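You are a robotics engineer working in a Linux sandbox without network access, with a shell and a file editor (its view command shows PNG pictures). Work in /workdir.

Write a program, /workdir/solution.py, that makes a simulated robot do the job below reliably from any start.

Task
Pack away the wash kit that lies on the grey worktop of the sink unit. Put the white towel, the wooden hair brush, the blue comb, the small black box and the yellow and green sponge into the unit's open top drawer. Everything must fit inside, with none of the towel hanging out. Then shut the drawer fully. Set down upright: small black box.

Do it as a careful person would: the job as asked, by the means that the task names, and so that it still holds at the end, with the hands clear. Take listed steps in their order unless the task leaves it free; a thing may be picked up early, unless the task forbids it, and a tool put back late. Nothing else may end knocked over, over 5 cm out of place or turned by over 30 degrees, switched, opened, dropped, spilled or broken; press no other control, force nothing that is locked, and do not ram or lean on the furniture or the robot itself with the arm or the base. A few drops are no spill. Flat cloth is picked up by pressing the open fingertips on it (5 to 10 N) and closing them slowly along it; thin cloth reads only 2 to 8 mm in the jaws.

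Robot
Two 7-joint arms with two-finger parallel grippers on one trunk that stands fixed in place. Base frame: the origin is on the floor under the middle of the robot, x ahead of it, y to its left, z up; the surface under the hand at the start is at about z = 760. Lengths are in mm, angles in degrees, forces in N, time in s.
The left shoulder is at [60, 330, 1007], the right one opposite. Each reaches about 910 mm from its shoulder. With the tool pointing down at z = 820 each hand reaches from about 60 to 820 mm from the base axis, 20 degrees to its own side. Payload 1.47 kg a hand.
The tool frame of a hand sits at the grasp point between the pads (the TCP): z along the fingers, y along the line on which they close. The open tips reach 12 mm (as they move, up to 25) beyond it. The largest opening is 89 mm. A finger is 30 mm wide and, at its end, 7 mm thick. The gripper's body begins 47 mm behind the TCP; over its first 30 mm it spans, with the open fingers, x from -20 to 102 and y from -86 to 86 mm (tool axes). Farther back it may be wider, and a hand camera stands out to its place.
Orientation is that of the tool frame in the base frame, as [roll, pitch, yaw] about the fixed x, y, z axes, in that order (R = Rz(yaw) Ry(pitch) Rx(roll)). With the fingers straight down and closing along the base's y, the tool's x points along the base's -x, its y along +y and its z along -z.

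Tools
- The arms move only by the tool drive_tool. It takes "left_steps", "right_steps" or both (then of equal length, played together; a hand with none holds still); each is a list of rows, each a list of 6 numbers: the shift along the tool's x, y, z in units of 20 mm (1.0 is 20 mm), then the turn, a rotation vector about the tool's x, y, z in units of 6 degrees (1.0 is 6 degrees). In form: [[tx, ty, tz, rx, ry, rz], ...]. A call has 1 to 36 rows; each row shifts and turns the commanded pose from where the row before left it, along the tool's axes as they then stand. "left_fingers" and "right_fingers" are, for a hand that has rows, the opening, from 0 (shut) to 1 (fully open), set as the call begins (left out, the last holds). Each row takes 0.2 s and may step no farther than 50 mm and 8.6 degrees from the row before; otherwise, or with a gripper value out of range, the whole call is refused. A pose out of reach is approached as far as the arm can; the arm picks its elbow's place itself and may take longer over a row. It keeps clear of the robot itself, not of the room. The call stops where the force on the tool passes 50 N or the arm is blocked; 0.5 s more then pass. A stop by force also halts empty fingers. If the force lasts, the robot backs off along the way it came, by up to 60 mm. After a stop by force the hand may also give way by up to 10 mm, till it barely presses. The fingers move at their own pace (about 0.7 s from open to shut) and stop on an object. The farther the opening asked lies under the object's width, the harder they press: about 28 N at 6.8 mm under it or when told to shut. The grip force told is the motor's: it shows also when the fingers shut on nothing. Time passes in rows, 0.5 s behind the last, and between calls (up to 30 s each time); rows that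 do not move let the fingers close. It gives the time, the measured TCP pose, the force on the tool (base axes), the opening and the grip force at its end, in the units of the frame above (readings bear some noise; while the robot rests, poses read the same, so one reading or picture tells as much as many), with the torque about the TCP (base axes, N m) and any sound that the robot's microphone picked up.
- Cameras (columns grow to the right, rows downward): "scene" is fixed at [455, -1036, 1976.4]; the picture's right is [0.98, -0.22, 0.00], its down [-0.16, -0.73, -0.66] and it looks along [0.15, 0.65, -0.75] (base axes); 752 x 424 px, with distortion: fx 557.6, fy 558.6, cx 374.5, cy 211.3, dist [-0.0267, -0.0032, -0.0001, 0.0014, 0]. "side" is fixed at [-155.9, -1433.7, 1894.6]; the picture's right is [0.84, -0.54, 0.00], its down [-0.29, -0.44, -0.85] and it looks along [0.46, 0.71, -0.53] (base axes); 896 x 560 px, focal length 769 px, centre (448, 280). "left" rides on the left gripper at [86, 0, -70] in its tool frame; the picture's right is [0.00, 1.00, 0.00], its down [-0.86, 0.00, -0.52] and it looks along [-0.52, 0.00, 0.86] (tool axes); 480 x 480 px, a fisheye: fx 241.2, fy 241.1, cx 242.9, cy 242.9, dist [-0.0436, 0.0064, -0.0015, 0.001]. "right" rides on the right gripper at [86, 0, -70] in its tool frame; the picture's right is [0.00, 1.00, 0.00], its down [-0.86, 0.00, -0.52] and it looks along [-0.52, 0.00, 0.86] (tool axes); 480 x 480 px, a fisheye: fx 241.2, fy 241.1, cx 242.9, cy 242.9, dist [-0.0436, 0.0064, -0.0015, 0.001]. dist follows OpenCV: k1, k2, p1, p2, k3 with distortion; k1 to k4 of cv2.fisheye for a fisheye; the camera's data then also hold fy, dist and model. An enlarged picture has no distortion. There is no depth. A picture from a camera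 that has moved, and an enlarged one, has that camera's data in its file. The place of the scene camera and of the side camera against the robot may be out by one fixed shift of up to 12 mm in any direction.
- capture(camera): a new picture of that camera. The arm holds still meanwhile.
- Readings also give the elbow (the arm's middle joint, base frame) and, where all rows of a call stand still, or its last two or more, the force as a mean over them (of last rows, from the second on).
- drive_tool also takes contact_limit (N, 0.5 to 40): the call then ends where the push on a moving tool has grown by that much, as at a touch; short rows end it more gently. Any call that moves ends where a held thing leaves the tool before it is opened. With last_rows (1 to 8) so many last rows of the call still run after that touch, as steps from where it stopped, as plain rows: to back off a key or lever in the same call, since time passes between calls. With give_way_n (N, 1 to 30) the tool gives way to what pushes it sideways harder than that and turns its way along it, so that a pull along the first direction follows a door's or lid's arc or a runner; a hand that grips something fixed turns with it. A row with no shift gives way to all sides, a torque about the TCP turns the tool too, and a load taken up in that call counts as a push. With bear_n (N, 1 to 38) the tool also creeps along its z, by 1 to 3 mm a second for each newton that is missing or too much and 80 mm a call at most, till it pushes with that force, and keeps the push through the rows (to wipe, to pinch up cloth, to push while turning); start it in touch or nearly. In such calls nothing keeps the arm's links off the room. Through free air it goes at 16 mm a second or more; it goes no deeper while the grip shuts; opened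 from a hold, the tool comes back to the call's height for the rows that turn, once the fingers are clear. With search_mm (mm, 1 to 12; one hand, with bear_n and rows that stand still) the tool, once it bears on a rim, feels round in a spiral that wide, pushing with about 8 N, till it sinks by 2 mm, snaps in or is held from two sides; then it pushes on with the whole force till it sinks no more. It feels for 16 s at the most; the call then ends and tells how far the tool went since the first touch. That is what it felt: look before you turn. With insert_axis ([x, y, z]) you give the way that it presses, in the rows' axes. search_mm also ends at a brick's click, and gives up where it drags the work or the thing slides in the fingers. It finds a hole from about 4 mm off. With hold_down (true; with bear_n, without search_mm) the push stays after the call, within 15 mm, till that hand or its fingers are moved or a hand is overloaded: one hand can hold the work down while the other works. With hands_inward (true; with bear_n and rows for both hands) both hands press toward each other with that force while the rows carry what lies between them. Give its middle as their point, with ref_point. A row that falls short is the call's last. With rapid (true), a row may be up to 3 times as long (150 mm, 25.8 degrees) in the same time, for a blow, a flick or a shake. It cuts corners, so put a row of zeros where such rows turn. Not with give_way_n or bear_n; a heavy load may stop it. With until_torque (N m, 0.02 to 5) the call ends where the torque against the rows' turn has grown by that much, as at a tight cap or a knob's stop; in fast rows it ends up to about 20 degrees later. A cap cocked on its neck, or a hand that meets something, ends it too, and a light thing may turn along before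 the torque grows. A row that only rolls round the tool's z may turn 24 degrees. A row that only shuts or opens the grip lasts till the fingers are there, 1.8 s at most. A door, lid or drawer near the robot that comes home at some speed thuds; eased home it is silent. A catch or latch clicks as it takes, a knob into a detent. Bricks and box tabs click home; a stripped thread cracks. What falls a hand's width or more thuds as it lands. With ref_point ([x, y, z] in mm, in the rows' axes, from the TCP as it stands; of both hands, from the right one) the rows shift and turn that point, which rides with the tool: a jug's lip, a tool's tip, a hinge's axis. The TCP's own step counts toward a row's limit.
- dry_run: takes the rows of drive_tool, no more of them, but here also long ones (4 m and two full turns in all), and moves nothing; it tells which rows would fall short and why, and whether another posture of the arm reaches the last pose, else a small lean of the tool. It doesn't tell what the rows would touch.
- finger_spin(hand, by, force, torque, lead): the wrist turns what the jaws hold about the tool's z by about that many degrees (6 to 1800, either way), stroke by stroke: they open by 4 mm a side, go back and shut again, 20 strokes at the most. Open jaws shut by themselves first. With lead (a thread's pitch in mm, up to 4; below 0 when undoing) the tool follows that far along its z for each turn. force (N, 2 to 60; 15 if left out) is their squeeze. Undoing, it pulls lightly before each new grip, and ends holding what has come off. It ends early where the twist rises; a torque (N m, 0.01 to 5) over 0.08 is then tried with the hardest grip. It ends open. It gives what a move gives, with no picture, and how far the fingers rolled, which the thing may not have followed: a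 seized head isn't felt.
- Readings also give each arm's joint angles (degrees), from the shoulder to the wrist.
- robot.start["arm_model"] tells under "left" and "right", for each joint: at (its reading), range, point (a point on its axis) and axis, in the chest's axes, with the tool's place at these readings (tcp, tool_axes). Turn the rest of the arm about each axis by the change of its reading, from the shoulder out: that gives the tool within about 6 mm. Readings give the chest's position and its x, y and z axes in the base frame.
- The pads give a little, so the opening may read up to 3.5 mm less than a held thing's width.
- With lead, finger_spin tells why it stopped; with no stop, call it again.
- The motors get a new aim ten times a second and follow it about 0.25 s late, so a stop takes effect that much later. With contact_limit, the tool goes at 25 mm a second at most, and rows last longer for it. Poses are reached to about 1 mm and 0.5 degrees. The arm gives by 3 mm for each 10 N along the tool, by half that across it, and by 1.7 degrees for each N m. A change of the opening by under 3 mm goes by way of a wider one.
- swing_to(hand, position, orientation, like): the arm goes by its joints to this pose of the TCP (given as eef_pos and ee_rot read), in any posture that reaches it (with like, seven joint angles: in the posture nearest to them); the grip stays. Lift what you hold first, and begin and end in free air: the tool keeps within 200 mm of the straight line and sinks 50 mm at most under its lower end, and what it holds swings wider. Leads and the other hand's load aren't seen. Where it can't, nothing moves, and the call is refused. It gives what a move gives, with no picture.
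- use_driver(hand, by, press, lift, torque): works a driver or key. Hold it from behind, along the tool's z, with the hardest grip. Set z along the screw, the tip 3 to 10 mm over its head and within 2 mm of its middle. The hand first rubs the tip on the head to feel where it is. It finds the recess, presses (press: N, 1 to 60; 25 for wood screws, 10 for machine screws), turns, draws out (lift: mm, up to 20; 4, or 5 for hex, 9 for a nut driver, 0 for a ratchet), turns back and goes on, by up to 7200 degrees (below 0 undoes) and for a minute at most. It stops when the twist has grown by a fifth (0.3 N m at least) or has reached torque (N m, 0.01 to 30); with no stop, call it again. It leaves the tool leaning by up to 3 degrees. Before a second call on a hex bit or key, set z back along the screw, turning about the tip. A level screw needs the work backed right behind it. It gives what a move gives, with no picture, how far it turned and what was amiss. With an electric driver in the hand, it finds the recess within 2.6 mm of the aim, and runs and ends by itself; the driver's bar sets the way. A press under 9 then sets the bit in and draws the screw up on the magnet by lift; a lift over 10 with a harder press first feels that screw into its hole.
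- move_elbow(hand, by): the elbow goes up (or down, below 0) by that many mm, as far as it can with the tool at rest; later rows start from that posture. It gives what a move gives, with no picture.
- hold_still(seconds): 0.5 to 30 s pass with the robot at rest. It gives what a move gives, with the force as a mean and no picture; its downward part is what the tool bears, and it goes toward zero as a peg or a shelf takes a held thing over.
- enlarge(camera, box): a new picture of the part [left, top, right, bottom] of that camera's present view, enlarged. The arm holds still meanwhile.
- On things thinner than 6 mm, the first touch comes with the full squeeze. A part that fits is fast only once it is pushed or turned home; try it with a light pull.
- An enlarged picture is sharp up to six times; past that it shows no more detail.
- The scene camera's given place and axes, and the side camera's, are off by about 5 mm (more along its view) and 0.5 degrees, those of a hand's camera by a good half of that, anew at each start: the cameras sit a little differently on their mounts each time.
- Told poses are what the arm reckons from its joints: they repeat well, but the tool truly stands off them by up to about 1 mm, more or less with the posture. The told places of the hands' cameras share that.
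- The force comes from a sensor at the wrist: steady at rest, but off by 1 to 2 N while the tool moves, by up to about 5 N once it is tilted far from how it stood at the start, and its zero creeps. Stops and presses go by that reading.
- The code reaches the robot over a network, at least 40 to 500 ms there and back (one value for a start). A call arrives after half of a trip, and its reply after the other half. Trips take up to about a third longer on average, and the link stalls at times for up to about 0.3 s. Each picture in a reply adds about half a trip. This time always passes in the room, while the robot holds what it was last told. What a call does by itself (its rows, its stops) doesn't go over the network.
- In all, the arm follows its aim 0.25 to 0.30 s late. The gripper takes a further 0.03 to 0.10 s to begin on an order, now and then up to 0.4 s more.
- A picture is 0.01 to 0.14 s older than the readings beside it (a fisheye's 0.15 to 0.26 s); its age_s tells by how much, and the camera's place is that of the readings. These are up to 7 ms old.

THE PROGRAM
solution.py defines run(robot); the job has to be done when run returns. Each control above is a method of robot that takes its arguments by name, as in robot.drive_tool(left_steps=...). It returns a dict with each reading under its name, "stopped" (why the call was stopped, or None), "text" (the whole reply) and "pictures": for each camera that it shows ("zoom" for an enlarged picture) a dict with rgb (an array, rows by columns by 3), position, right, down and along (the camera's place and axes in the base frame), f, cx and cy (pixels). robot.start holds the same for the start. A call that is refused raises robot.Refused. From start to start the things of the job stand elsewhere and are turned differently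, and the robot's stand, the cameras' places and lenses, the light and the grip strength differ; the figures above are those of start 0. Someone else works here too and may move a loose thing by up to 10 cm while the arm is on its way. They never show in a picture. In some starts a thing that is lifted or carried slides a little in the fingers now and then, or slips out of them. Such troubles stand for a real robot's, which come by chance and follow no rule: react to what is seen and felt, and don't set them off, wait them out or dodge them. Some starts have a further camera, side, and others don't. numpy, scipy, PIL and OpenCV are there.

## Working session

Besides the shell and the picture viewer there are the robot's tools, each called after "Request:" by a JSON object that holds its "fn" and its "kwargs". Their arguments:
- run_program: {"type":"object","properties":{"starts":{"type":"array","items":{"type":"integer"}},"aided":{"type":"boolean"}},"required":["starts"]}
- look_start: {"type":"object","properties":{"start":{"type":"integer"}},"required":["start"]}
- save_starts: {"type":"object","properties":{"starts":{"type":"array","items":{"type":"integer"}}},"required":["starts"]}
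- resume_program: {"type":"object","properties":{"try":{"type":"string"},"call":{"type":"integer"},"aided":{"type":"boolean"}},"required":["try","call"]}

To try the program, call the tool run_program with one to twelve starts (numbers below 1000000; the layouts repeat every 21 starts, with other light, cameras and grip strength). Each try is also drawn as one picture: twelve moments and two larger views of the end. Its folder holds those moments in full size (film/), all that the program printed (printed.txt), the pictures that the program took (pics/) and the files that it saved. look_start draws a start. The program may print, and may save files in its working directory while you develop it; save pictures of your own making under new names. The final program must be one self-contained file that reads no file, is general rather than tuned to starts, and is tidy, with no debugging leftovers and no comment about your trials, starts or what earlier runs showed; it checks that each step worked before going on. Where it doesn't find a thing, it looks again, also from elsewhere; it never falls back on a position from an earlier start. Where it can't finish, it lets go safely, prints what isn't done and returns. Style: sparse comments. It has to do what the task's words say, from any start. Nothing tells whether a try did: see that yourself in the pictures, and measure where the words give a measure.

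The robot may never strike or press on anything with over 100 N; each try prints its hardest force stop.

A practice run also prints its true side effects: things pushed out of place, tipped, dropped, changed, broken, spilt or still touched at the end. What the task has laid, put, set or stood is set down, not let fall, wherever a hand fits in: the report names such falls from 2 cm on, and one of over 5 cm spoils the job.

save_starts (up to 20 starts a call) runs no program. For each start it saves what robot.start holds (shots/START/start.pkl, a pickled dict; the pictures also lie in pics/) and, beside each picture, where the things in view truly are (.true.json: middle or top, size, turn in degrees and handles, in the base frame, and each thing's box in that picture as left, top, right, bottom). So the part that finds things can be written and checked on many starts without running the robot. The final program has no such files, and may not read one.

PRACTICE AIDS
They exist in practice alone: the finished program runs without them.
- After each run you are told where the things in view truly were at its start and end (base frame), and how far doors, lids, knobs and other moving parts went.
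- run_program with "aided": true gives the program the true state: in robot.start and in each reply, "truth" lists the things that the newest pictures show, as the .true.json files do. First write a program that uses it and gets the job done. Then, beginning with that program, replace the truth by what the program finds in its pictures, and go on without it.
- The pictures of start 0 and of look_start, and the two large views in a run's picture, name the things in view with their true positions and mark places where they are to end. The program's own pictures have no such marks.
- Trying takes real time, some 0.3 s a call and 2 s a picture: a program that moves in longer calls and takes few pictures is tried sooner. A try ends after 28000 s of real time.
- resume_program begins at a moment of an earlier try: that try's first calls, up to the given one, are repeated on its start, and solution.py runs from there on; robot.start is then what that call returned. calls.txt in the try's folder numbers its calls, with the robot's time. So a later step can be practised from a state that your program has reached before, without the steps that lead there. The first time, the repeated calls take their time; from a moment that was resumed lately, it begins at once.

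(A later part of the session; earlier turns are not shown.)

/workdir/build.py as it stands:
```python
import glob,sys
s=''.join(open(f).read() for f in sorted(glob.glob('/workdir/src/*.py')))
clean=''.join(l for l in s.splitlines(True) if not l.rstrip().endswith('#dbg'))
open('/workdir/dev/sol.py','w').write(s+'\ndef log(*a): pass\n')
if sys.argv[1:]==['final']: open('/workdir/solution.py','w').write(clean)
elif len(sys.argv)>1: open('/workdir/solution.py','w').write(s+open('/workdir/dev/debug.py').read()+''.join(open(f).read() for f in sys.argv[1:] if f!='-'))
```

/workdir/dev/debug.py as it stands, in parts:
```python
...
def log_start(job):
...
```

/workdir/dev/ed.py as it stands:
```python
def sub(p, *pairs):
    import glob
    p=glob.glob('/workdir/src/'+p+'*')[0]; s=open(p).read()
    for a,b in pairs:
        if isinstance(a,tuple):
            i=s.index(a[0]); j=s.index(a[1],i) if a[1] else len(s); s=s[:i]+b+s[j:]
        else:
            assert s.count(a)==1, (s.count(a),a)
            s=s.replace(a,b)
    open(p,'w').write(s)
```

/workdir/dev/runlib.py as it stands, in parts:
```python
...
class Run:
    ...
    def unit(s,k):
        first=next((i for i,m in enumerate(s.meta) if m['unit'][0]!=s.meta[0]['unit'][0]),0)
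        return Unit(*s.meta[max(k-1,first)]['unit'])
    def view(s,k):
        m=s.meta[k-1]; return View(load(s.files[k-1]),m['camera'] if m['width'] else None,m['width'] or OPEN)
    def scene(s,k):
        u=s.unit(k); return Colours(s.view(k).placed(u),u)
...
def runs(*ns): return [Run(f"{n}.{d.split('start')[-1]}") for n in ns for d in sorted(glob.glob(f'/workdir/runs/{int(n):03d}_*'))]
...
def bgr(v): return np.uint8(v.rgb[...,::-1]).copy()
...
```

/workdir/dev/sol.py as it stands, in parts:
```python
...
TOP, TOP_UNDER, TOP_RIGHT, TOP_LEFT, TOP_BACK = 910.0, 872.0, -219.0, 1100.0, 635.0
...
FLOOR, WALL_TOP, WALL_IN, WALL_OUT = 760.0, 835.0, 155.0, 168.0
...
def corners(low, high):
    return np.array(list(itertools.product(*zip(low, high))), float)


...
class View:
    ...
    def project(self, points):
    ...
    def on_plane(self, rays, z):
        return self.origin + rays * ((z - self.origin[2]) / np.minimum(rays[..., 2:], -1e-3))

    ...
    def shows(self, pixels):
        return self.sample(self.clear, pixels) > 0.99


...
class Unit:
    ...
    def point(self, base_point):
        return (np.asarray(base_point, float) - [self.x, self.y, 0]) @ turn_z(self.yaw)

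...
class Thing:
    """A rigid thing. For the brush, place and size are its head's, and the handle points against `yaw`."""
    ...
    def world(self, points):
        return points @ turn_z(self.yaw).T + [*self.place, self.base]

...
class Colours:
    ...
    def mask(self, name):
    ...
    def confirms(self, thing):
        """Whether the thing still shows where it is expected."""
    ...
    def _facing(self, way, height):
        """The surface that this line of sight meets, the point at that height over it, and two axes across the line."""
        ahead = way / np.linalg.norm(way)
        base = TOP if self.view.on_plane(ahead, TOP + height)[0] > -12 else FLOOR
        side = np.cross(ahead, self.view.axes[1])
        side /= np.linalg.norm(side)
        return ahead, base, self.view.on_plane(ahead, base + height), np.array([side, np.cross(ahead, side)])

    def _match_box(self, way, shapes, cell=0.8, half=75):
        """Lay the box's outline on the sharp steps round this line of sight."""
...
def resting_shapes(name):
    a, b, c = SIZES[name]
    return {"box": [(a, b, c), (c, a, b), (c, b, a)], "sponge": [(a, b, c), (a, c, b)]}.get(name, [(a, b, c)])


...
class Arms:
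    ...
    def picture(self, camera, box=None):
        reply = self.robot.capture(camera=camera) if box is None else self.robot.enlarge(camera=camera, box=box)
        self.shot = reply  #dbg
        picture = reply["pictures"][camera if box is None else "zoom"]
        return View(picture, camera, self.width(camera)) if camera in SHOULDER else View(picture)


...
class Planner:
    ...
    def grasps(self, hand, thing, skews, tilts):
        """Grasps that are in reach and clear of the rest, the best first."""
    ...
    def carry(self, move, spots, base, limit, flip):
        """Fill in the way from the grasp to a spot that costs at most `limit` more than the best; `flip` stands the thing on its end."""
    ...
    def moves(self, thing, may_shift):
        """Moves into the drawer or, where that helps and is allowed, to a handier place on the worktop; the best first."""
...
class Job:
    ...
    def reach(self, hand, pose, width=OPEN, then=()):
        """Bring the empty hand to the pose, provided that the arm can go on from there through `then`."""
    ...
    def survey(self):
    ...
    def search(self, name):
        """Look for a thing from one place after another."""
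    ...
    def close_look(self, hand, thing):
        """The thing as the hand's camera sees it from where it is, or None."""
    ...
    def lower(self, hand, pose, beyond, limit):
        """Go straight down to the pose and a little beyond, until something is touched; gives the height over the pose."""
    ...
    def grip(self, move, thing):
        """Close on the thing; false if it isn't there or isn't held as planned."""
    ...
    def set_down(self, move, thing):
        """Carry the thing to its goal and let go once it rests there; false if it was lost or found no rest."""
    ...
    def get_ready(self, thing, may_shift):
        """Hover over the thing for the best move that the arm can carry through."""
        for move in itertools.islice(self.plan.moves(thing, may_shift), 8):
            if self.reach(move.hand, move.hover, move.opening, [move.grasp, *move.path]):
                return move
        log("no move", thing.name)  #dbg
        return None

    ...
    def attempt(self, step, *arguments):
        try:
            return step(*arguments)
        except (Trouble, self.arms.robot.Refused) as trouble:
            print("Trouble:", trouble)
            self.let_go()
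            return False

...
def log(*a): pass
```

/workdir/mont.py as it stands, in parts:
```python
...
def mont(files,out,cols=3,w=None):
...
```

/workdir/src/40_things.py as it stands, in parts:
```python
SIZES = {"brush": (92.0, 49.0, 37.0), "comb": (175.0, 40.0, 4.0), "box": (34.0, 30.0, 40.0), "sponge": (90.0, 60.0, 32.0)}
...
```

View /workdir/runs/021_start60/film.png

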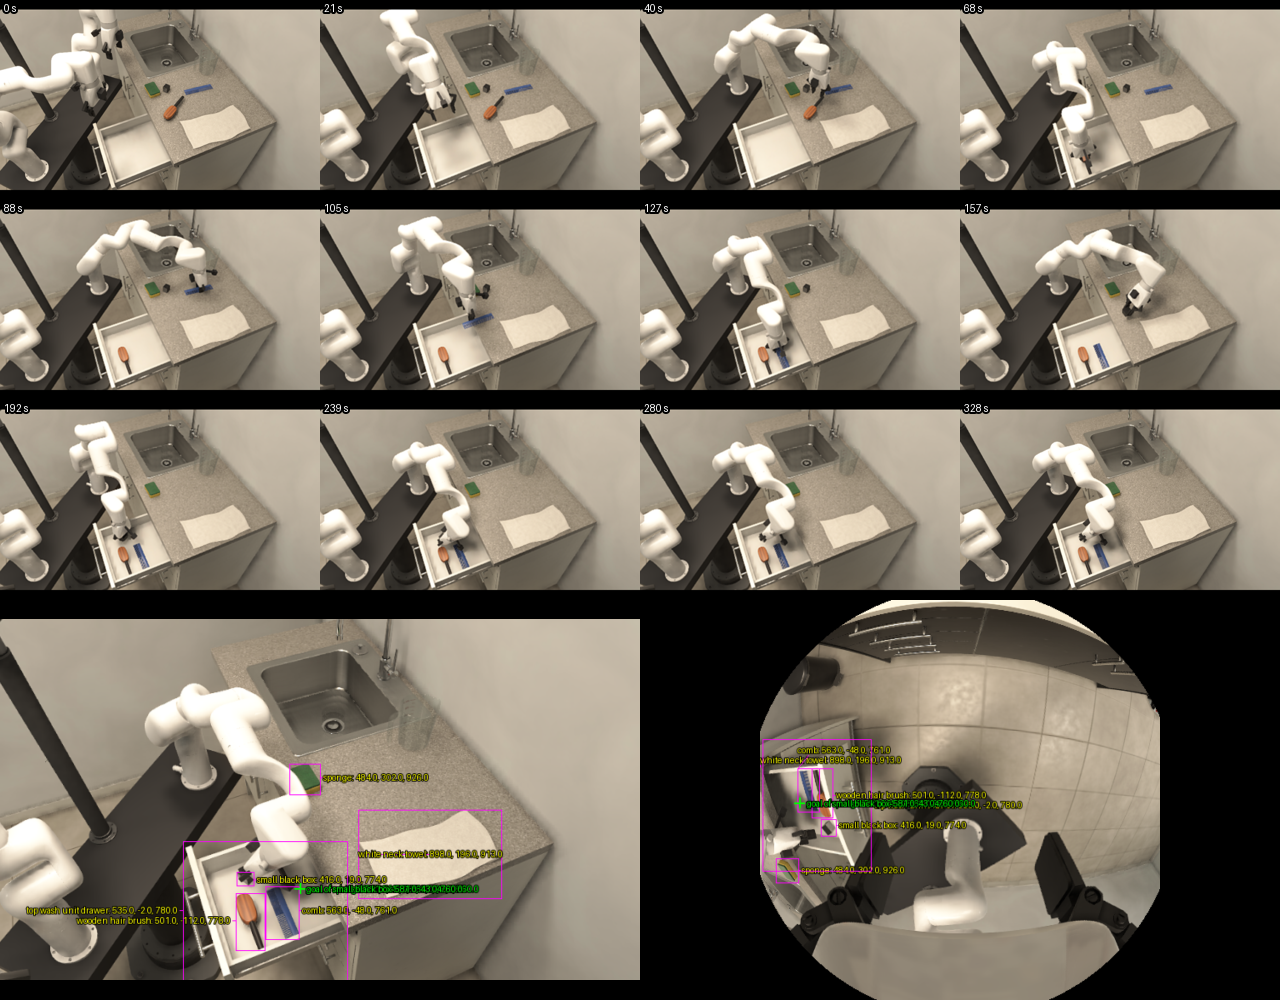

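```bash
cd /workdir/dev && cat > v9.py <<'E'
from runlib import *
R=Run('21.60'); s=R.scene(27); th=Thing('box',np.array([-170.,98]),120.,FLOOR,(40.,34.,30.))
way=th.world(np.array([0,0,20.]))-s.view.origin; print(s.view.origin, way/np.linalg.norm(way), s._facing(way,20)[1], s._match_box(way,[th.size]), s.confirms(th))
im=bgr(s.view); 
for p in s.view.project(th.world(corners((-20,-17,0),(20,17,30)))): cv2.circle(im,tuple(np.int32(p)),2,(0,0,255),-1)
m=np.uint8(s.mask('box')*155+s.area*100)
mont([im,cv2.cvtColor(m,cv2.COLOR_GRAY2BGR)],'/workdir/pics/m.png',2)
E
python3 v9.py
```

```text
[-112.46855223   -6.29941995  800.17996733] [-0.47620757  0.86332216 -0.16703653] 910.0 None False
```

View /workdir/pics/m.png

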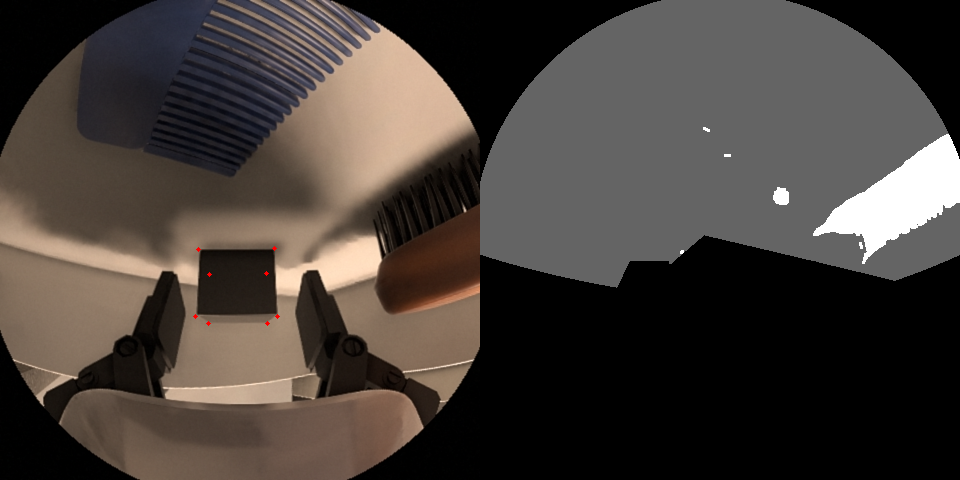

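```bash
cd /workdir/dev && cat > /tmp/e.py <<'E'
from ed import sub
sub('40',("""        self.on_top = (top[..., 0] > -25)""","""        on_top = (top[..., 0] > -25)"""),
("self.area = (self.on_top | inside) & view.clear","self.area = (on_top | inside | (view.origin[2] < TOP + 25)) & view.clear"),
("for h in half], thing.size[2])))\n        shown","for h in half], 0.75 * thing.size[2])))\n        shown"),
("base = TOP if self.view.on_plane(ahead, TOP + height)[0] > -12 else FLOOR",
 "base = TOP if self.view.origin[2] > TOP + height and self.view.on_plane(ahead, TOP + height)[0] > -12 else FLOOR"))
sub('70',("    def grip(self, move, thing):","    def grip(self, move, thing, check):"),
("        if not self.scene(arms.picture(hand)).confirms(thing):","        if check and not self.scene(arms.picture(hand)).confirms(thing):"),
("    def get_ready(self, thing, may_shift):","    def get_ready(self, thing, may_shift, skip=0):"),
("""        for move in itertools.islice(self.plan.moves(thing, may_shift), 8):
            if self.reach""","""        moves = self.plan.moves(thing, may_shift)
        passed = list(itertools.islice(moves, skip))
        for move in itertools.chain(itertools.islice(moves, 8), passed):
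            if self.reach"""),
("things, shifts, doubted = self.plan.things, 0, False","things, shifts, doubted, failed = self.plan.things, 0, False, []"),
("""            move = self.get_ready(seen, shifts < 2)
""","""            repeats = sum(np.linalg.norm(place - seen.place) < 8 for place in failed)
            move = self.get_ready(seen, shifts < 2, 2 * max(repeats - 1, 0))
"""),
("""            if not self.grip(move, seen):
""","""            if not self.grip(move, seen, check=not repeats):
                failed.append(seen.place)
"""))
E
PYTHONPATH=. python3 /tmp/e.py; grep -n "on_top" ../src/*; cat > x_topple.py <<'E'


def run(robot):
    job = Job(robot)
    log_start(job)
    job.survey()
    arms, plan, hand = job.arms, job.plan, job.hand
    for name in ("brush", "comb"):
        job.attempt(job.pack, name)
    box = plan.things["box"]
    job.get_ready(box, True)
    box = job.close_look(hand, box)
    for move in plan.grasps(hand, box, (0,), (50, 55)):
        move = plan.carry(move, plan.spots(box, "worktop"), TOP, np.inf, -90)
        if move and job.reach(hand, move.hover, move.opening, [move.grasp, *move.path]):
            break
    job.grip(move, box, True)
    job.set_down(move, box)
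    log("toppled")
    box = job.close_look(hand, move.goal) or job.search("box")
    job.get_ready(box, True)
    box = job.close_look(hand, box)
    for move in plan.grasps(hand, box, (0,), (0, 5, -5, 10, 15)):
        spots = np.array([[u, v, yaw, 0.0] for u in (-190, -170) for v in (100, 90) for yaw in (30, 120, 210, 300)])
        move = plan.carry(move, spots, FLOOR, np.inf, 0)
        if move and job.reach(hand, move.hover, move.opening, [move.grasp, *move.path]):
            break
    job.grip(move, box, True)
    job.set_down(move, box)
    job.close_look(hand, move.goal)
    log("lying in drawer")
    print("pack", job.attempt(job.pack, "box"))
E
cd .. && python3 build.py dev/x_topple.py; cd dev; python3 v9.py
```

```text
../src/40_things.py:80:        on_top = (top[..., 0] > -25) & (top[..., 0] < TOP_BACK) & (top[..., 1] > TOP_RIGHT - 25) & (top[..., 1] < 470)
../src/40_things.py:82:        self.area = (on_top | inside | (view.origin[2] < TOP + 25)) & view.clear
[-112.46855223   -6.29941995  800.17996733] [-0.47620757  0.86332216 -0.16703653] 760.0 None True
```

Request:
{"fn": "run_program", "kwargs": {"starts": [60,61,66], "aided": true}}

```text
start 60: the program ran to its end; ended at 208 s after 123 calls; force stops 0; side effects: papers box tipped; picture: runs/022_start60/film.png
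truly, at the start (base frame, mm): white neck towel middle [898.0, 196.0, 913.0], its own corners [[708.0, 151.0, 920.0], [826.0, 22.0, 913.0], [1072.0, 246.0, 920.0], [954.0, 374.0, 913.0]], 100% lying open; top wash unit drawer inside top [581.0, 43.0, 760.0], turned -45.0 degrees; wooden hair brush middle [655.0, 219.0, 928.0], turned -103.0 degrees; comb middle [738.0, 420.0, 912.0], turned 39.0 degrees; sponge middle [484.0, 302.0, 926.0]; small black box middle [560.0, 341.0, 930.0], turned -13.0 degrees; top wash unit drawer middle [535.0, -2.0, 780.0], slid to 350.0 (shut 0.0, open 475.0)
truly, at the end (base frame, mm): white neck towel middle [898.0, 196.0, 913.0], its own corners [[708.0, 151.0, 920.0], [826.0, 22.0, 913.0], [1072.0, 246.0, 920.0], [954.0, 374.0, 913.0]], 100% lying open; top wash unit drawer inside top [581.0, 43.0, 760.0], turned -45.0 degrees; wooden hair brush middle [501.0, -109.0, 778.0], turned 135.0 degrees; comb middle [563.0, -49.0, 761.0], turned -45.0 degrees; sponge middle [484.0, 302.0, 926.0]; small black box middle [416.0, 19.0, 776.0], turned 75.0 degrees; top wash unit drawer middle [535.0, -2.0, 780.0], slid to 350.0 (shut 0.0, open 475.0)
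truly, parts that move: top wash unit drawer slides from 0 (shut) to 475 (open) mm: 350 at the start, 350 to 350 on the way, 350 at the end; second wash unit drawer slides from 0 (shut) to 475 (open) mm: 0 at the start, 0 to 0 on the way, 0 at the end
pack True

start 61: the program ran to its end; ended at 353 s after 182 calls; force stops 0; side effects: papers box tipped; picture: runs/022_start61/film.png
truly, at the start (base frame, mm): white neck towel middle [924.0, -496.0, 913.0], its own corners [[757.0, -394.0, 920.0], [749.0, -569.0, 913.0], [1082.0, -584.0, 920.0], [1089.0, -410.0, 913.0]], 100% lying open; top wash unit drawer inside top [591.0, -380.0, 760.0], turned -90.0 degrees; wooden hair brush middle [775.0, -330.0, 928.0], turned -180.0 degrees; comb middle [713.0, -240.0, 912.0], turned -180.0 degrees; sponge middle [702.0, -113.0, 926.0]; small black box middle [827.0, -94.0, 930.0], turned -10.0 degrees; top wash unit drawer middle [527.0, -380.0, 780.0], slid to 350.0 (shut 0.0, open 475.0)
truly, at the end (base frame, mm): 
truly, parts that move: top wash unit drawer slides from 0 (shut) to 475 (open) mm: 350 at the start, 349.9 to 350 on the way, 349.9 at the end; second wash unit drawer slides from 0 (shut) to 475 (open) mm: 0 at the start, 0 to 0 on the way, 0 at the end
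pack True

start 66: the program ran to its end; ended at 218 s after 135 calls; force stops 0; side effects: none; picture: runs/022_start66/film.png
truly, at the start (base frame, mm): white neck towel middle [597.0, 924.0, 913.0], its own corners [[494.0, 757.0, 920.0], [669.0, 749.0, 913.0], [684.0, 1081.0, 920.0], [511.0, 1089.0, 913.0]], 100% lying open; top wash unit drawer inside top [480.0, 591.0, 760.0], turned 0.0 degrees; wooden hair brush middle [421.0, 841.0, 928.0], turned 77.0 degrees; comb middle [295.0, 888.0, 912.0], turned 93.0 degrees; sponge middle [189.0, 807.0, 926.0]; small black box middle [209.0, 682.0, 930.0], turned 58.0 degrees; top wash unit drawer middle [480.0, 527.0, 780.0], slid to 350.0 (shut 0.0, open 475.0)
truly, at the end (base frame, mm): white neck towel middle [597.0, 924.0, 913.0], its own corners [[494.0, 757.0, 920.0], [669.0, 749.0, 913.0], [684.0, 1081.0, 920.0], [511.0, 1089.0, 913.0]], 100% lying open; top wash unit drawer inside top [480.0, 591.0, 760.0], turned 0.0 degrees; wooden hair brush middle [530.0, 436.0, 778.0], turned 2.0 degrees; comb middle [528.0, 515.0, 761.0], turned 0.0 degrees; sponge middle [189.0, 807.0, 926.0]; small black box middle [378.0, 471.0, 779.0], turned 30.0 degrees; top wash unit drawer middle [480.0, 527.0, 780.0], slid to 350.0 (shut 0.0, open 475.0)
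truly, parts that move: top wash unit drawer slides from 0 (shut) to 475 (open) mm: 350 at the start, 350 to 350 on the way, 350 at the end; second wash unit drawer slides from 0 (shut) to 475 (open) mm: 0 at the start, 0 to 0 on the way, 0 at the end
pack True
```

```bash
cd /workdir/dev; for r in 22.60 22.61 22.66; do echo == $r; ./L $r 170 | sed -n '/grip box/,$p'; done
```

```text
== 22.60
152.2 grip box (0.7 0.1 0.9 -0.3 -0.1 0.3) 30 26 (0.3 0.3 0.2)
158.1 carried (69 60 1006 -120 -35 0.1) 30 27 (-0.5 -0.4 -1.2) None
158.1 held box (-0.9 -0.4 -0.4) tilt 90
163.9 lower -1.4 (-0.4 -0.8 0.1) 30 stopped in row 10 (left hand): the force on the tool changed by as muc
167.1 toppled
167.1 seen#21 box(75 71 60)! e1.5 d(-0 0 -1)
167.1 seen#22 box(75 71 60)! e1.0 d(-0 1 -1)
172.3 seen#23 brush(-198 -6.5 92) e3.5 d(2 -1 2) | comb(-114 -53 90) e3.6 d(-1 0 -0) | box(75 71 59)! e2.4 d(-0 1 -1)
172.3 seen#24 comb(-119 -52 88) e3.4 d(-5 1 -2) | box(75 71 60)! e1.6 d(-0 1 -0)
186.1 grip box (0.3 0.2 -0.2 -0.0 -0.0 -0.2) 30 27 (-0.4 -0.4 0.0)
192.1 carried (-169 97 905 -60 -0.0 0.1) 30 27 (-0.6 -0.6 -0.2) None
192.1 held box (0.5 -0.2 -0.7) tilt 90
199.8 lower -0.7 (-0.5 -0.2 0.6) 30 stopped in row 9 (left hand): the force on the tool changed by as much
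203.0 seen#27 brush(-194 -5.3 94) e3.5 d(6 1 4) | comb(-114 -53 90) e3.0 d(-0 -1 0) | box(-170 97 120) e1.1 d(0 -2 -0)
203.0 seen#28 box(-170 97 120) e1.0 d(-0 -2 -0)
203.0 lying in drawer
206.4 seen#29 brush(-194 -5.4 94) e3.5 d(6 1 4) | comb(-113 -54 271) e3.1 d(1 -1 1) | box(-170 97 121) e1.0 d(-0 -2 1)
206.4 seen#30 box(-171 97 120) e1.0 d(-1 -2 -1)
== 22.61
170.3 grip box (-1.9 0.1 -0.4 -0.2 -0.1 0.2) 34 28 (-0.3 -0.3 0.0)
178.3 carried (74 7.0 1004 -90 -40 -0.2) 34 28 (-0.4 -0.4 -0.1) None
178.3 held box (1.3 0.1 0.5) tilt 90
185.5 lower -0.7 (-0.6 -0.4 0.8) 34 stopped in row 9 (right hand): the force on the tool changed by as muc
189.2 toppled
189.2 seen#21 comb(-115 -52 264) e4.3 d(-5 2 -6) | box(74 21 91)! e1.4 d(0 2 -18)
189.2 seen#22 box(74 21 91)! e0.9 d(-0 3 -18)
197.1 seen#23 brush(-182 -5.0 95) e3.7 d(7 -2 4) | box(74 20 91)! e2.1 d(0 1 -19)
197.1 seen#24 box(74 21 91)! e1.6 d(-0 2 -18)
201.4 elbow (35 48 -30 56 -27 90 102) (28 46 -17 55 -36 93 105)
216.5 grip box (-0.1 0.1 -0.7 -0.0 -0.2 -0.1) 40 28 (-0.2 -0.2 0.5)
222.9 carried (-171 90 906 -60 -0.1 -0.4) 40 28 (-0.0 -0.3 0.0) None
222.9 held box (0.2 0.5 -0.4) tilt 89
231.4 lower -0.8 (-0.1 -0.6 0.3) 40 stopped in row 8 (right hand): the force on the tool changed by as muc
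234.9 seen#27 brush(-183 -2.9 95) e3.3 d(6 0 4) | comb(-107 -53 90) e3.0 d(4 1 1) | box(-170 90 30)! e1.7 d(1 1 0)
234.9 seen#28 box(-171 90 30)! e0.9 d(0 0 0)
234.9 lying in drawer
239.7 seen#29 brush(-183 -2.8 95) e3.4 d(6 0 4) | comb(-109 -53 90) e2.9 d(2 1 0) | box(-171 90 30)! e1.7 d(1 1 0)
239.7 seen#30 box(-171 90 30)! e0.9 d(0 1 0)
239.7 move box (-171 90 787 -60 0.0 0.0) 66 52 (75 20 937 0.0 0.0 0.0) 5
253.4 grip box (0.2 -0.0 -0.5 0.3 0.2 0.2) 40 28 (-0.3 -0.3 0.4)
260.9 carried (75 20 949 0.2 -0.1 0.2) 40 28 (-0.3 -0.3 -0.1) None
260.9 held box (0.0 0.3 -0.4) tilt 90
264.1 lower 0.0 (-0.0 -0.6 0.5) 40 stopped in row 9 (right hand): the force on the tool changed by as muc
267.6 seen#33 box(76 20 90)! e1.9 d(1 1 12) | sponge(79 264 139) e3.0 d(2 -2 5)
267.6 seen#34 box(75 20 90)! e1.1 d(1 0 13)
275.6 seen#35 brush(-178 -3.6 95) e3.8 d(11 -1 4) | comb(-108 -53 90) e3.4 d(3 1 0) | box(75 21 90)! e2.3 d(0 1 12)
275.6 seen#36 box(75 22 91)! e1.9 d(0 2 13)
280.9 move box (75 35 940 -89 50 0.0) 60 65 (75 4.6 944 -90 -40 0.0) 4
290.6 grip box (0.2 0.6 0.0 -0.0 0.0 -0.1) 34 28 (-0.1 -0.2 2.5)
296.9 carried (76 5.4 1008 -90 -40 -0.2) 34 28 (-0.3 -0.4 0.2) None
296.9 held box (1.1 0.9 1.2) tilt 180
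303.3 lower 1.6 (-0.2 -0.6 0.8) 34 stopped in row 8 (right hand): the force on the tool changed by as muc
306.8 seen#39 comb(-106 -53 91) e3.8 d(4 1 1) | box(75 23 0.6) e0.6 d(-0 2 -0)
306.8 seen#40 box(75 23 181) e0.3 d(-0 3 -0)
316.6 seen#41 box(76 21 1.1) e1.0 d(0 1 0) | sponge(79 265 138) e3.0 d(1 -1 5)
316.6 seen#42 box(76 21 1.0) e0.5 d(0 0 0)
322.1 move box (75 21 942 1.0 5.0 0.0) 56 12 (-188 101 792 -90 5.0 0.0) 5
332.2 grip box (0.2 0.2 -1.3 -0.2 0.0 0.3) 30 28 (-0.1 -0.4 0.1)
339.1 carried (-190 101 909 -90 5.1 -0.1) 30 27 (-0.2 -0.3 0.0) None
339.1 held box (0.4 0.4 -1.9) tilt 179
347.5 lower -1.9 (-0.0 -0.3 0.4) 30 stopped in row 8 (right hand): the force on the tool changed by as muc
351.1 seen#45 brush(-188 -2.5 270) e2.8 | comb(-109 -53 88) e3.1 | box(-189 101 91) e2.7
351.1 seen#46 box(-189 100 91) e0.9
== 22.66
193.5 grip box (0.7 -0.8 -1.0 -0.3 0.1 -0.1) 34 28 (-0.4 -0.0 -0.3)
199.8 carried (-169 99 909 -60 -4.9 -0.1) 34 28 (-0.4 -0.1 -0.4) None
199.8 held box (-1.8 0.3 -0.6) tilt 0
207.3 lower -1.5 (-0.1 -0.2 0.2) 34 stopped in row 8 (left hand): the force on the tool changed by as much
210.4 seen#27 brush(-209 -96 265) e3.6 d(-5 0 -7) | comb(-124 -49 -89) e3.0 d(3 -0 1) | box(-170 101 30) e0.9 d(2 -0 -1)
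210.4 seen#28 box(-170 101 30) e0.4 d(1 -0 -0)
210.4 lying in drawer
215.1 elbow (-59 -16 34 143 11 56 -3.4) (-59 -16 34 143 11 56 -3.4)
216.3 seen#29 brush(-206 -97 266) e3.7 d(-2 -1 -6) | comb(-124 -49 91) e3.0 d(3 -1 1) | box(-169 101 30) e0.8 d(2 -1 -0)
216.3 seen#30 box(-170 101 30) e0.4 d(1 -1 -0)
```

```bash
cd /workdir/dev && cat > t_stance.py <<'E'
from runlib import *
for R in runs(*sys.argv[1:]):
    out=[]
    for k in range(5,len(R)+1):
        m=R.meta[k-1]; T={t['name']:t for t in m['truth'] or []}; t=T.get('small black box')
        if not t or 'zoom' not in R.files[k-1]: continue
        s=R.scene(k); c=s.unit.point(t['centre']); way=c-s.view.origin
        if not s.view.shows(s.view.project(c[None]))[0]: continue
        s.dbg=None; fit=s._match_box(way,resting_shapes('box'))
        if not s.dbg: continue
        d=np.linalg.norm(way); px=d/s.view.focal[0]; pen=.4+.6*px
        out.append('%d:%s d%.0f e%.0f t%s up %.1f lie %.1f %.1f'%(k,'D' if c[2]<850 else 'T',d,np.degrees(np.arcsin(-way[2]/d)),t.get('tilt'),s.dbg[0],s.dbg[1]-pen,s.dbg[2]-pen))
    print(R.name,' | '.join(out),flush=True)
E
cd .. && python3 build.py && cd dev && (python3 t_stance.py 21 22 > /tmp/c1.txt & python3 t_stance.py 19 16 > /tmp/c2.txt; wait); cat /tmp/c1.txt /tmp/c2.txt
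```

```text
21.60 18:T d197 e65 t0 up 0.4 lie 3.8 4.4 | 24:D d200 e64 t90 up 1.6 lie 0.7 4.1 | 26:D d189 e38 t90 up 2.6 lie 0.3 1.9 | 29:D d191 e37 t90 up 2.7 lie 0.3 2.0 | 32:D d191 e38 t90 up 2.6 lie 0.3 2.0 | 35:D d192 e38 t90 up 2.6 lie 0.3 2.0 | 38:D d190 e37 t90 up 2.8 lie 0.3 1.9 | 41:D d191 e37 t90 up 2.7 lie 0.3 2.0 | 44:D d192 e37 t90 up 2.7 lie 0.3 2.2 | 47:D d192 e37 t90 up 2.8 lie 0.3 2.1 | 50:D d193 e38 t90 up 2.5 lie 0.3 2.2 | 53:D d190 e37 t90 up 2.7 lie 0.3 2.0
21.61 20:T d210 e89 t0 up 0.7 lie 4.4 3.1
22.60 18:T d198 e65 t0 up 0.4 lie 3.7 4.4 | 22:T d164 e47 t90 up 2.2 lie 4.1 0.4 | 24:T d209 e75 t90 up 2.9 lie 2.9 1.3 | 28:D d199 e64 t90 up 0.9 lie 2.7 0.7 | 30:D d202 e65 t90 up 0.9 lie 2.7 0.7
22.61 18:T d209 e89 t0 up 0.7 lie 3.8 3.4 | 22:T d163 e44 t90 up 1.6 lie 0.3 3.1 | 24:T d211 e74 t90 up 2.7 lie 1.1 3.6 | 28:D d199 e66 t90 up 4.2 lie 0.3 0.4 | 30:D d200 e66 t90 up 4.0 lie 0.4 0.5 | 34:T d200 e65 t90 up 3.7 lie 0.5 0.6 | 36:T d210 e75 t90 up 3.7 lie 1.3 3.8 | 40:T d167 e43 t180 up 0.3 lie 2.4 3.0 | 42:T d197 e65 t180 up 0.5 lie 2.9 4.0
22.66 19:T d198 e60 t0 up 0.4 lie 2.0 4.1 | 22:T d283 e24 t0 up 1.1 lie 3.4 2.7 | 24:T d199 e60 t0 up 0.4 lie 2.1 3.9 | 28:D d196 e62 t0 up 0.4 lie 2.5 3.7 | 30:D d198 e61 t0 up 0.4 lie 2.1 3.7
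19.43 29:T d194 e49 t0 up 1.0 lie 3.1 1.4 | 33:T d186 e53 t0 up 1.2 lie 3.2 1.7 | 35:T d199 e64 t0 up 0.5 lie 3.2 4.4 | 39:D d199 e64 t0 up 0.6 lie 2.4 3.9 | 44:D d405 e74 t0 up 3.3 lie 2.3 1.9 | 46:D d199 e64 t0 up 0.8 lie 2.3 3.7
19.45 22:T d198 e61 t0 up 0.4 lie 2.4 4.0 | 26:D d196 e62 t0 up 0.6 lie 2.3 3.7 | 31:D d407 e74 t0 up 2.4 lie 2.2 1.8
19.50 22:T d204 e72 t0 up 1.2 lie 2.8 3.0 | 26:T d217 e88 t0 up 0.5 lie 3.3 2.6 | 28:T d195 e69 t0 up 0.5 lie 3.0 4.2 | 32:D d196 e68 t0 up 0.6 lie 2.0 2.7 | 37:D d392 e78 t0 up 2.2 lie 2.2 1.4
19.53 
19.55 24:T d211 e80 t0 up 1.5 lie 3.0 4.3 | 28:T d223 e89 t0 up 0.5 lie 4.5 2.3 | 30:T d201 e69 t0 up 0.5 lie 3.3 4.5 | 34:D d203 e68 t0 up 0.4 lie 3.1 4.5 | 39:D d405 e74 t0 up 1.2 lie 2.9 3.3
19.59 22:T d207 e78 t0 up 1.6 lie 4.4 2.3 | 26:T d213 e74 t0 up 1.6 lie 4.0 2.6 | 28:T d200 e65 t0 up 0.8 lie 3.6 2.8 | 32:D d200 e65 t0 up 1.5 lie 2.1 2.8 | 37:D d405 e74 t0 up 3.1 lie 3.4 4.3
16.0 26:T d216 e71 t0 up 0.8 lie 2.6 2.9 | 30:T d243 e79 t0 up 0.8 lie 3.2 2.6 | 32:T d204 e65 t0 up 0.5 lie 4.2 3.7 | 36:D d203 e66 t0 up 0.4 lie 3.0 3.9 | 45:D d412 e74 t0 up 1.3 lie 2.4 3.6
16.12 23:T d210 e87 t0 up 0.5 lie 2.1 2.5 | 27:T d221 e85 t0 up 1.1 lie 3.4 2.5 | 29:T d198 e66 t0 up 0.5 lie 3.7 4.3 | 33:D d198 e66 t0 up 0.4 lie 3.0 3.8 | 38:D d403 e74 t0 up 1.3 lie 2.5 3.0
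16.4 29:T d213 e82 t0 up 1.0 lie 2.4 3.8 | 33:T d236 e88 t0 up 0.5 lie 4.0 2.3 | 35:T d201 e64 t0 up 0.4 lie 3.6 5.1 | 39:D d203 e64 t0 up 1.0 lie 2.1 3.0 | 44:D d408 e74 t0 up 3.5 lie 2.2 1.8 | 46:D d203 e65 t0 up 1.0 lie 2.1 3.5 | 47:D d408 e74 t0 up 3.7 lie 2.4 1.8 | 49:D d202 e65 t0 up 1.1 lie 2.1 3.5 | 50:D d409 e74 t0 up 3.8 lie 2.3 1.9
```

```bash
cd /workdir/dev && cat > /tmp/e.py <<'E'
from ed import sub
sub('40',("""            fits = [fit for way in ways if (fit := self._match_box(way, resting_shapes(name)))
""","""            usual = known["box"].size if "box" in known and known["box"].error < 1.5 else SIZES["box"]
            fits = [fit for way in ways if (fit := self._match_box(way, sorted(resting_shapes(name), key=usual.__ne__)))
"""),
("(shape != SIZES[\"box\"])","(shape != shapes[0])"),
('''"""Lay the box's outline on the sharp steps round this line of sight."""''','''"""Lay the box's outline on the sharp steps round this line of sight; in doubt, the first shape wins."""'''))
E
PYTHONPATH=. python3 /tmp/e.py; sed -i 's/key=usual.__ne__/key=lambda shape: shape != usual/' ../src/40_things.py; cd .. && python3 build.py && cd dev; grep -h -c "" /dev/null; for d in ../runs/0{07,08,09,10,11,12,13,16,19}_*; do n=$(grep -c -E "not confirmed|not under" $d/log.txt 2>/dev/null); s=$(grep -E "^ *[0-9.]+ held" $d/log.txt | awk '{gsub(/[()]/,""); m=($4*$4+$5*$5+$6*$6); if (m>64) printf "%s(%s %s %s) ", $3,$4,$5,$6}'); l=$(grep -E " carried " $d/log.txt | grep -v "None$" | cut -c1-20 | tr '\n' ' '); echo "$(basename $d) moved:$n slides: $s lost: $l"; done; python3 - <<'E'
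from runlib import *
for R in runs(7,8,12,13,16,19):
    c=[(k+1,t['centre']) for k,m in enumerate(R.meta[:6]) for t in m['truth'] or [] if 'towel' in t['name']]
    if c and max(np.linalg.norm(np.subtract(x[1],c[0][1])) for x in c if x[0]<=5)>5: print(R.name,c)
E
```

```text
0
007_start0 moved: slides:  lost: 
007_start11 moved: slides:  lost: 
007_start13 moved: slides:  lost: 
007_start19 moved: slides:  lost: 
007_start3 moved: slides:  lost: 
007_start8 moved: slides:  lost: 
008_start0 moved:0 slides:  lost: 154.6 carried (-190  221.6 carried (-72 - 260.7 carried (-117  
008_start1 moved:0 slides:  lost: 
008_start3 moved:18 slides:  lost: 
009_start0 moved: slides:  lost: 
010_start0 moved: slides:  lost: 
011_start0 moved: slides:  lost: 
012_start11 moved:0 slides:  lost: 
012_start12 moved:0 slides:  lost: 
012_start13 moved:0 slides:  lost: 
012_start17 moved:0 slides:  lost: 
012_start19 moved:0 slides:  lost: 
012_start4 moved:0 slides:  lost: 
012_start5 moved:0 slides:  lost: 
012_start6 moved:0 slides:  lost: 
012_start8 moved:0 slides:  lost: 
013_start12 moved:1 slides: comb(11 -0.0 -2.4) box(231 -32 24)  lost: 250.2 carried (-43 - 
013_start17 moved:0 slides: box(-3.0 0.4 31)  lost: 
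013_start4 moved:0 slides: brush(-2.4 16 1.0)  lost: 
016_start0 moved:1 slides: box(3.6 -0.2 28)  lost: 
016_start12 moved:0 slides:  lost: 
016_start4 moved:0 slides: box(-3.3 -0.4 12)  lost: 163.0 carried (-191  
019_start43 moved:0 slides:  lost: 
019_start45 moved:0 slides:  lost: 
019_start50 moved:0 slides:  lost: 
019_start53 moved:1 slides:  lost: 
019_start55 moved:0 slides: sponge(-1.3 -0.6 7.9)  lost: 
019_start59 moved:0 slides:  lost: grep: ../runs/007_start0/log.txt: No such file or directory
grep: ../runs/007_start0/log.txt: No such file or directory
grep: ../runs/007_start11/log.txt: No such file or directory
grep: ../runs/007_start11/log.txt: No such file or directory
grep: ../runs/007_start13/log.txt: No such file or directory
grep: ../runs/007_start13/log.txt: No such file or directory
grep: ../runs/007_start19/log.txt: No such file or directory
grep: ../runs/007_start19/log.txt: No such file or directory
grep: ../runs/007_start3/log.txt: No such file or directory
grep: ../runs/007_start3/log.txt: No such file or directory
grep: ../runs/007_start8/log.txt: No such file or directory
grep: ../runs/007_start8/log.txt: No such file or directory
grep: ../runs/009_start0/log.txt: No such file or directory
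grep: ../runs/009_start0/log.txt: No such file or directory
grep: ../runs/010_start0/log.txt: No such file or directory
grep: ../runs/010_start0/log.txt: No such file or directory
grep: ../runs/011_start0/log.txt: No such file or directory
grep: ../runs/011_start0/log.txt: No such file or directory
```

```bash
cd /workdir/dev && cat > /tmp/e.py <<'E'
from ed import sub
sub('70',("""            return False
        self.lower(hand, np.r_[self.arms.aim[hand][:2]""","""            return False
        self.arms.picture(hand)  #dbg
        self.lower(hand, np.r_[self.arms.aim[hand][:2]"""))
E
PYTHONPATH=. python3 /tmp/e.py; cd .. && python3 build.py -
```

```text
(no output)
```

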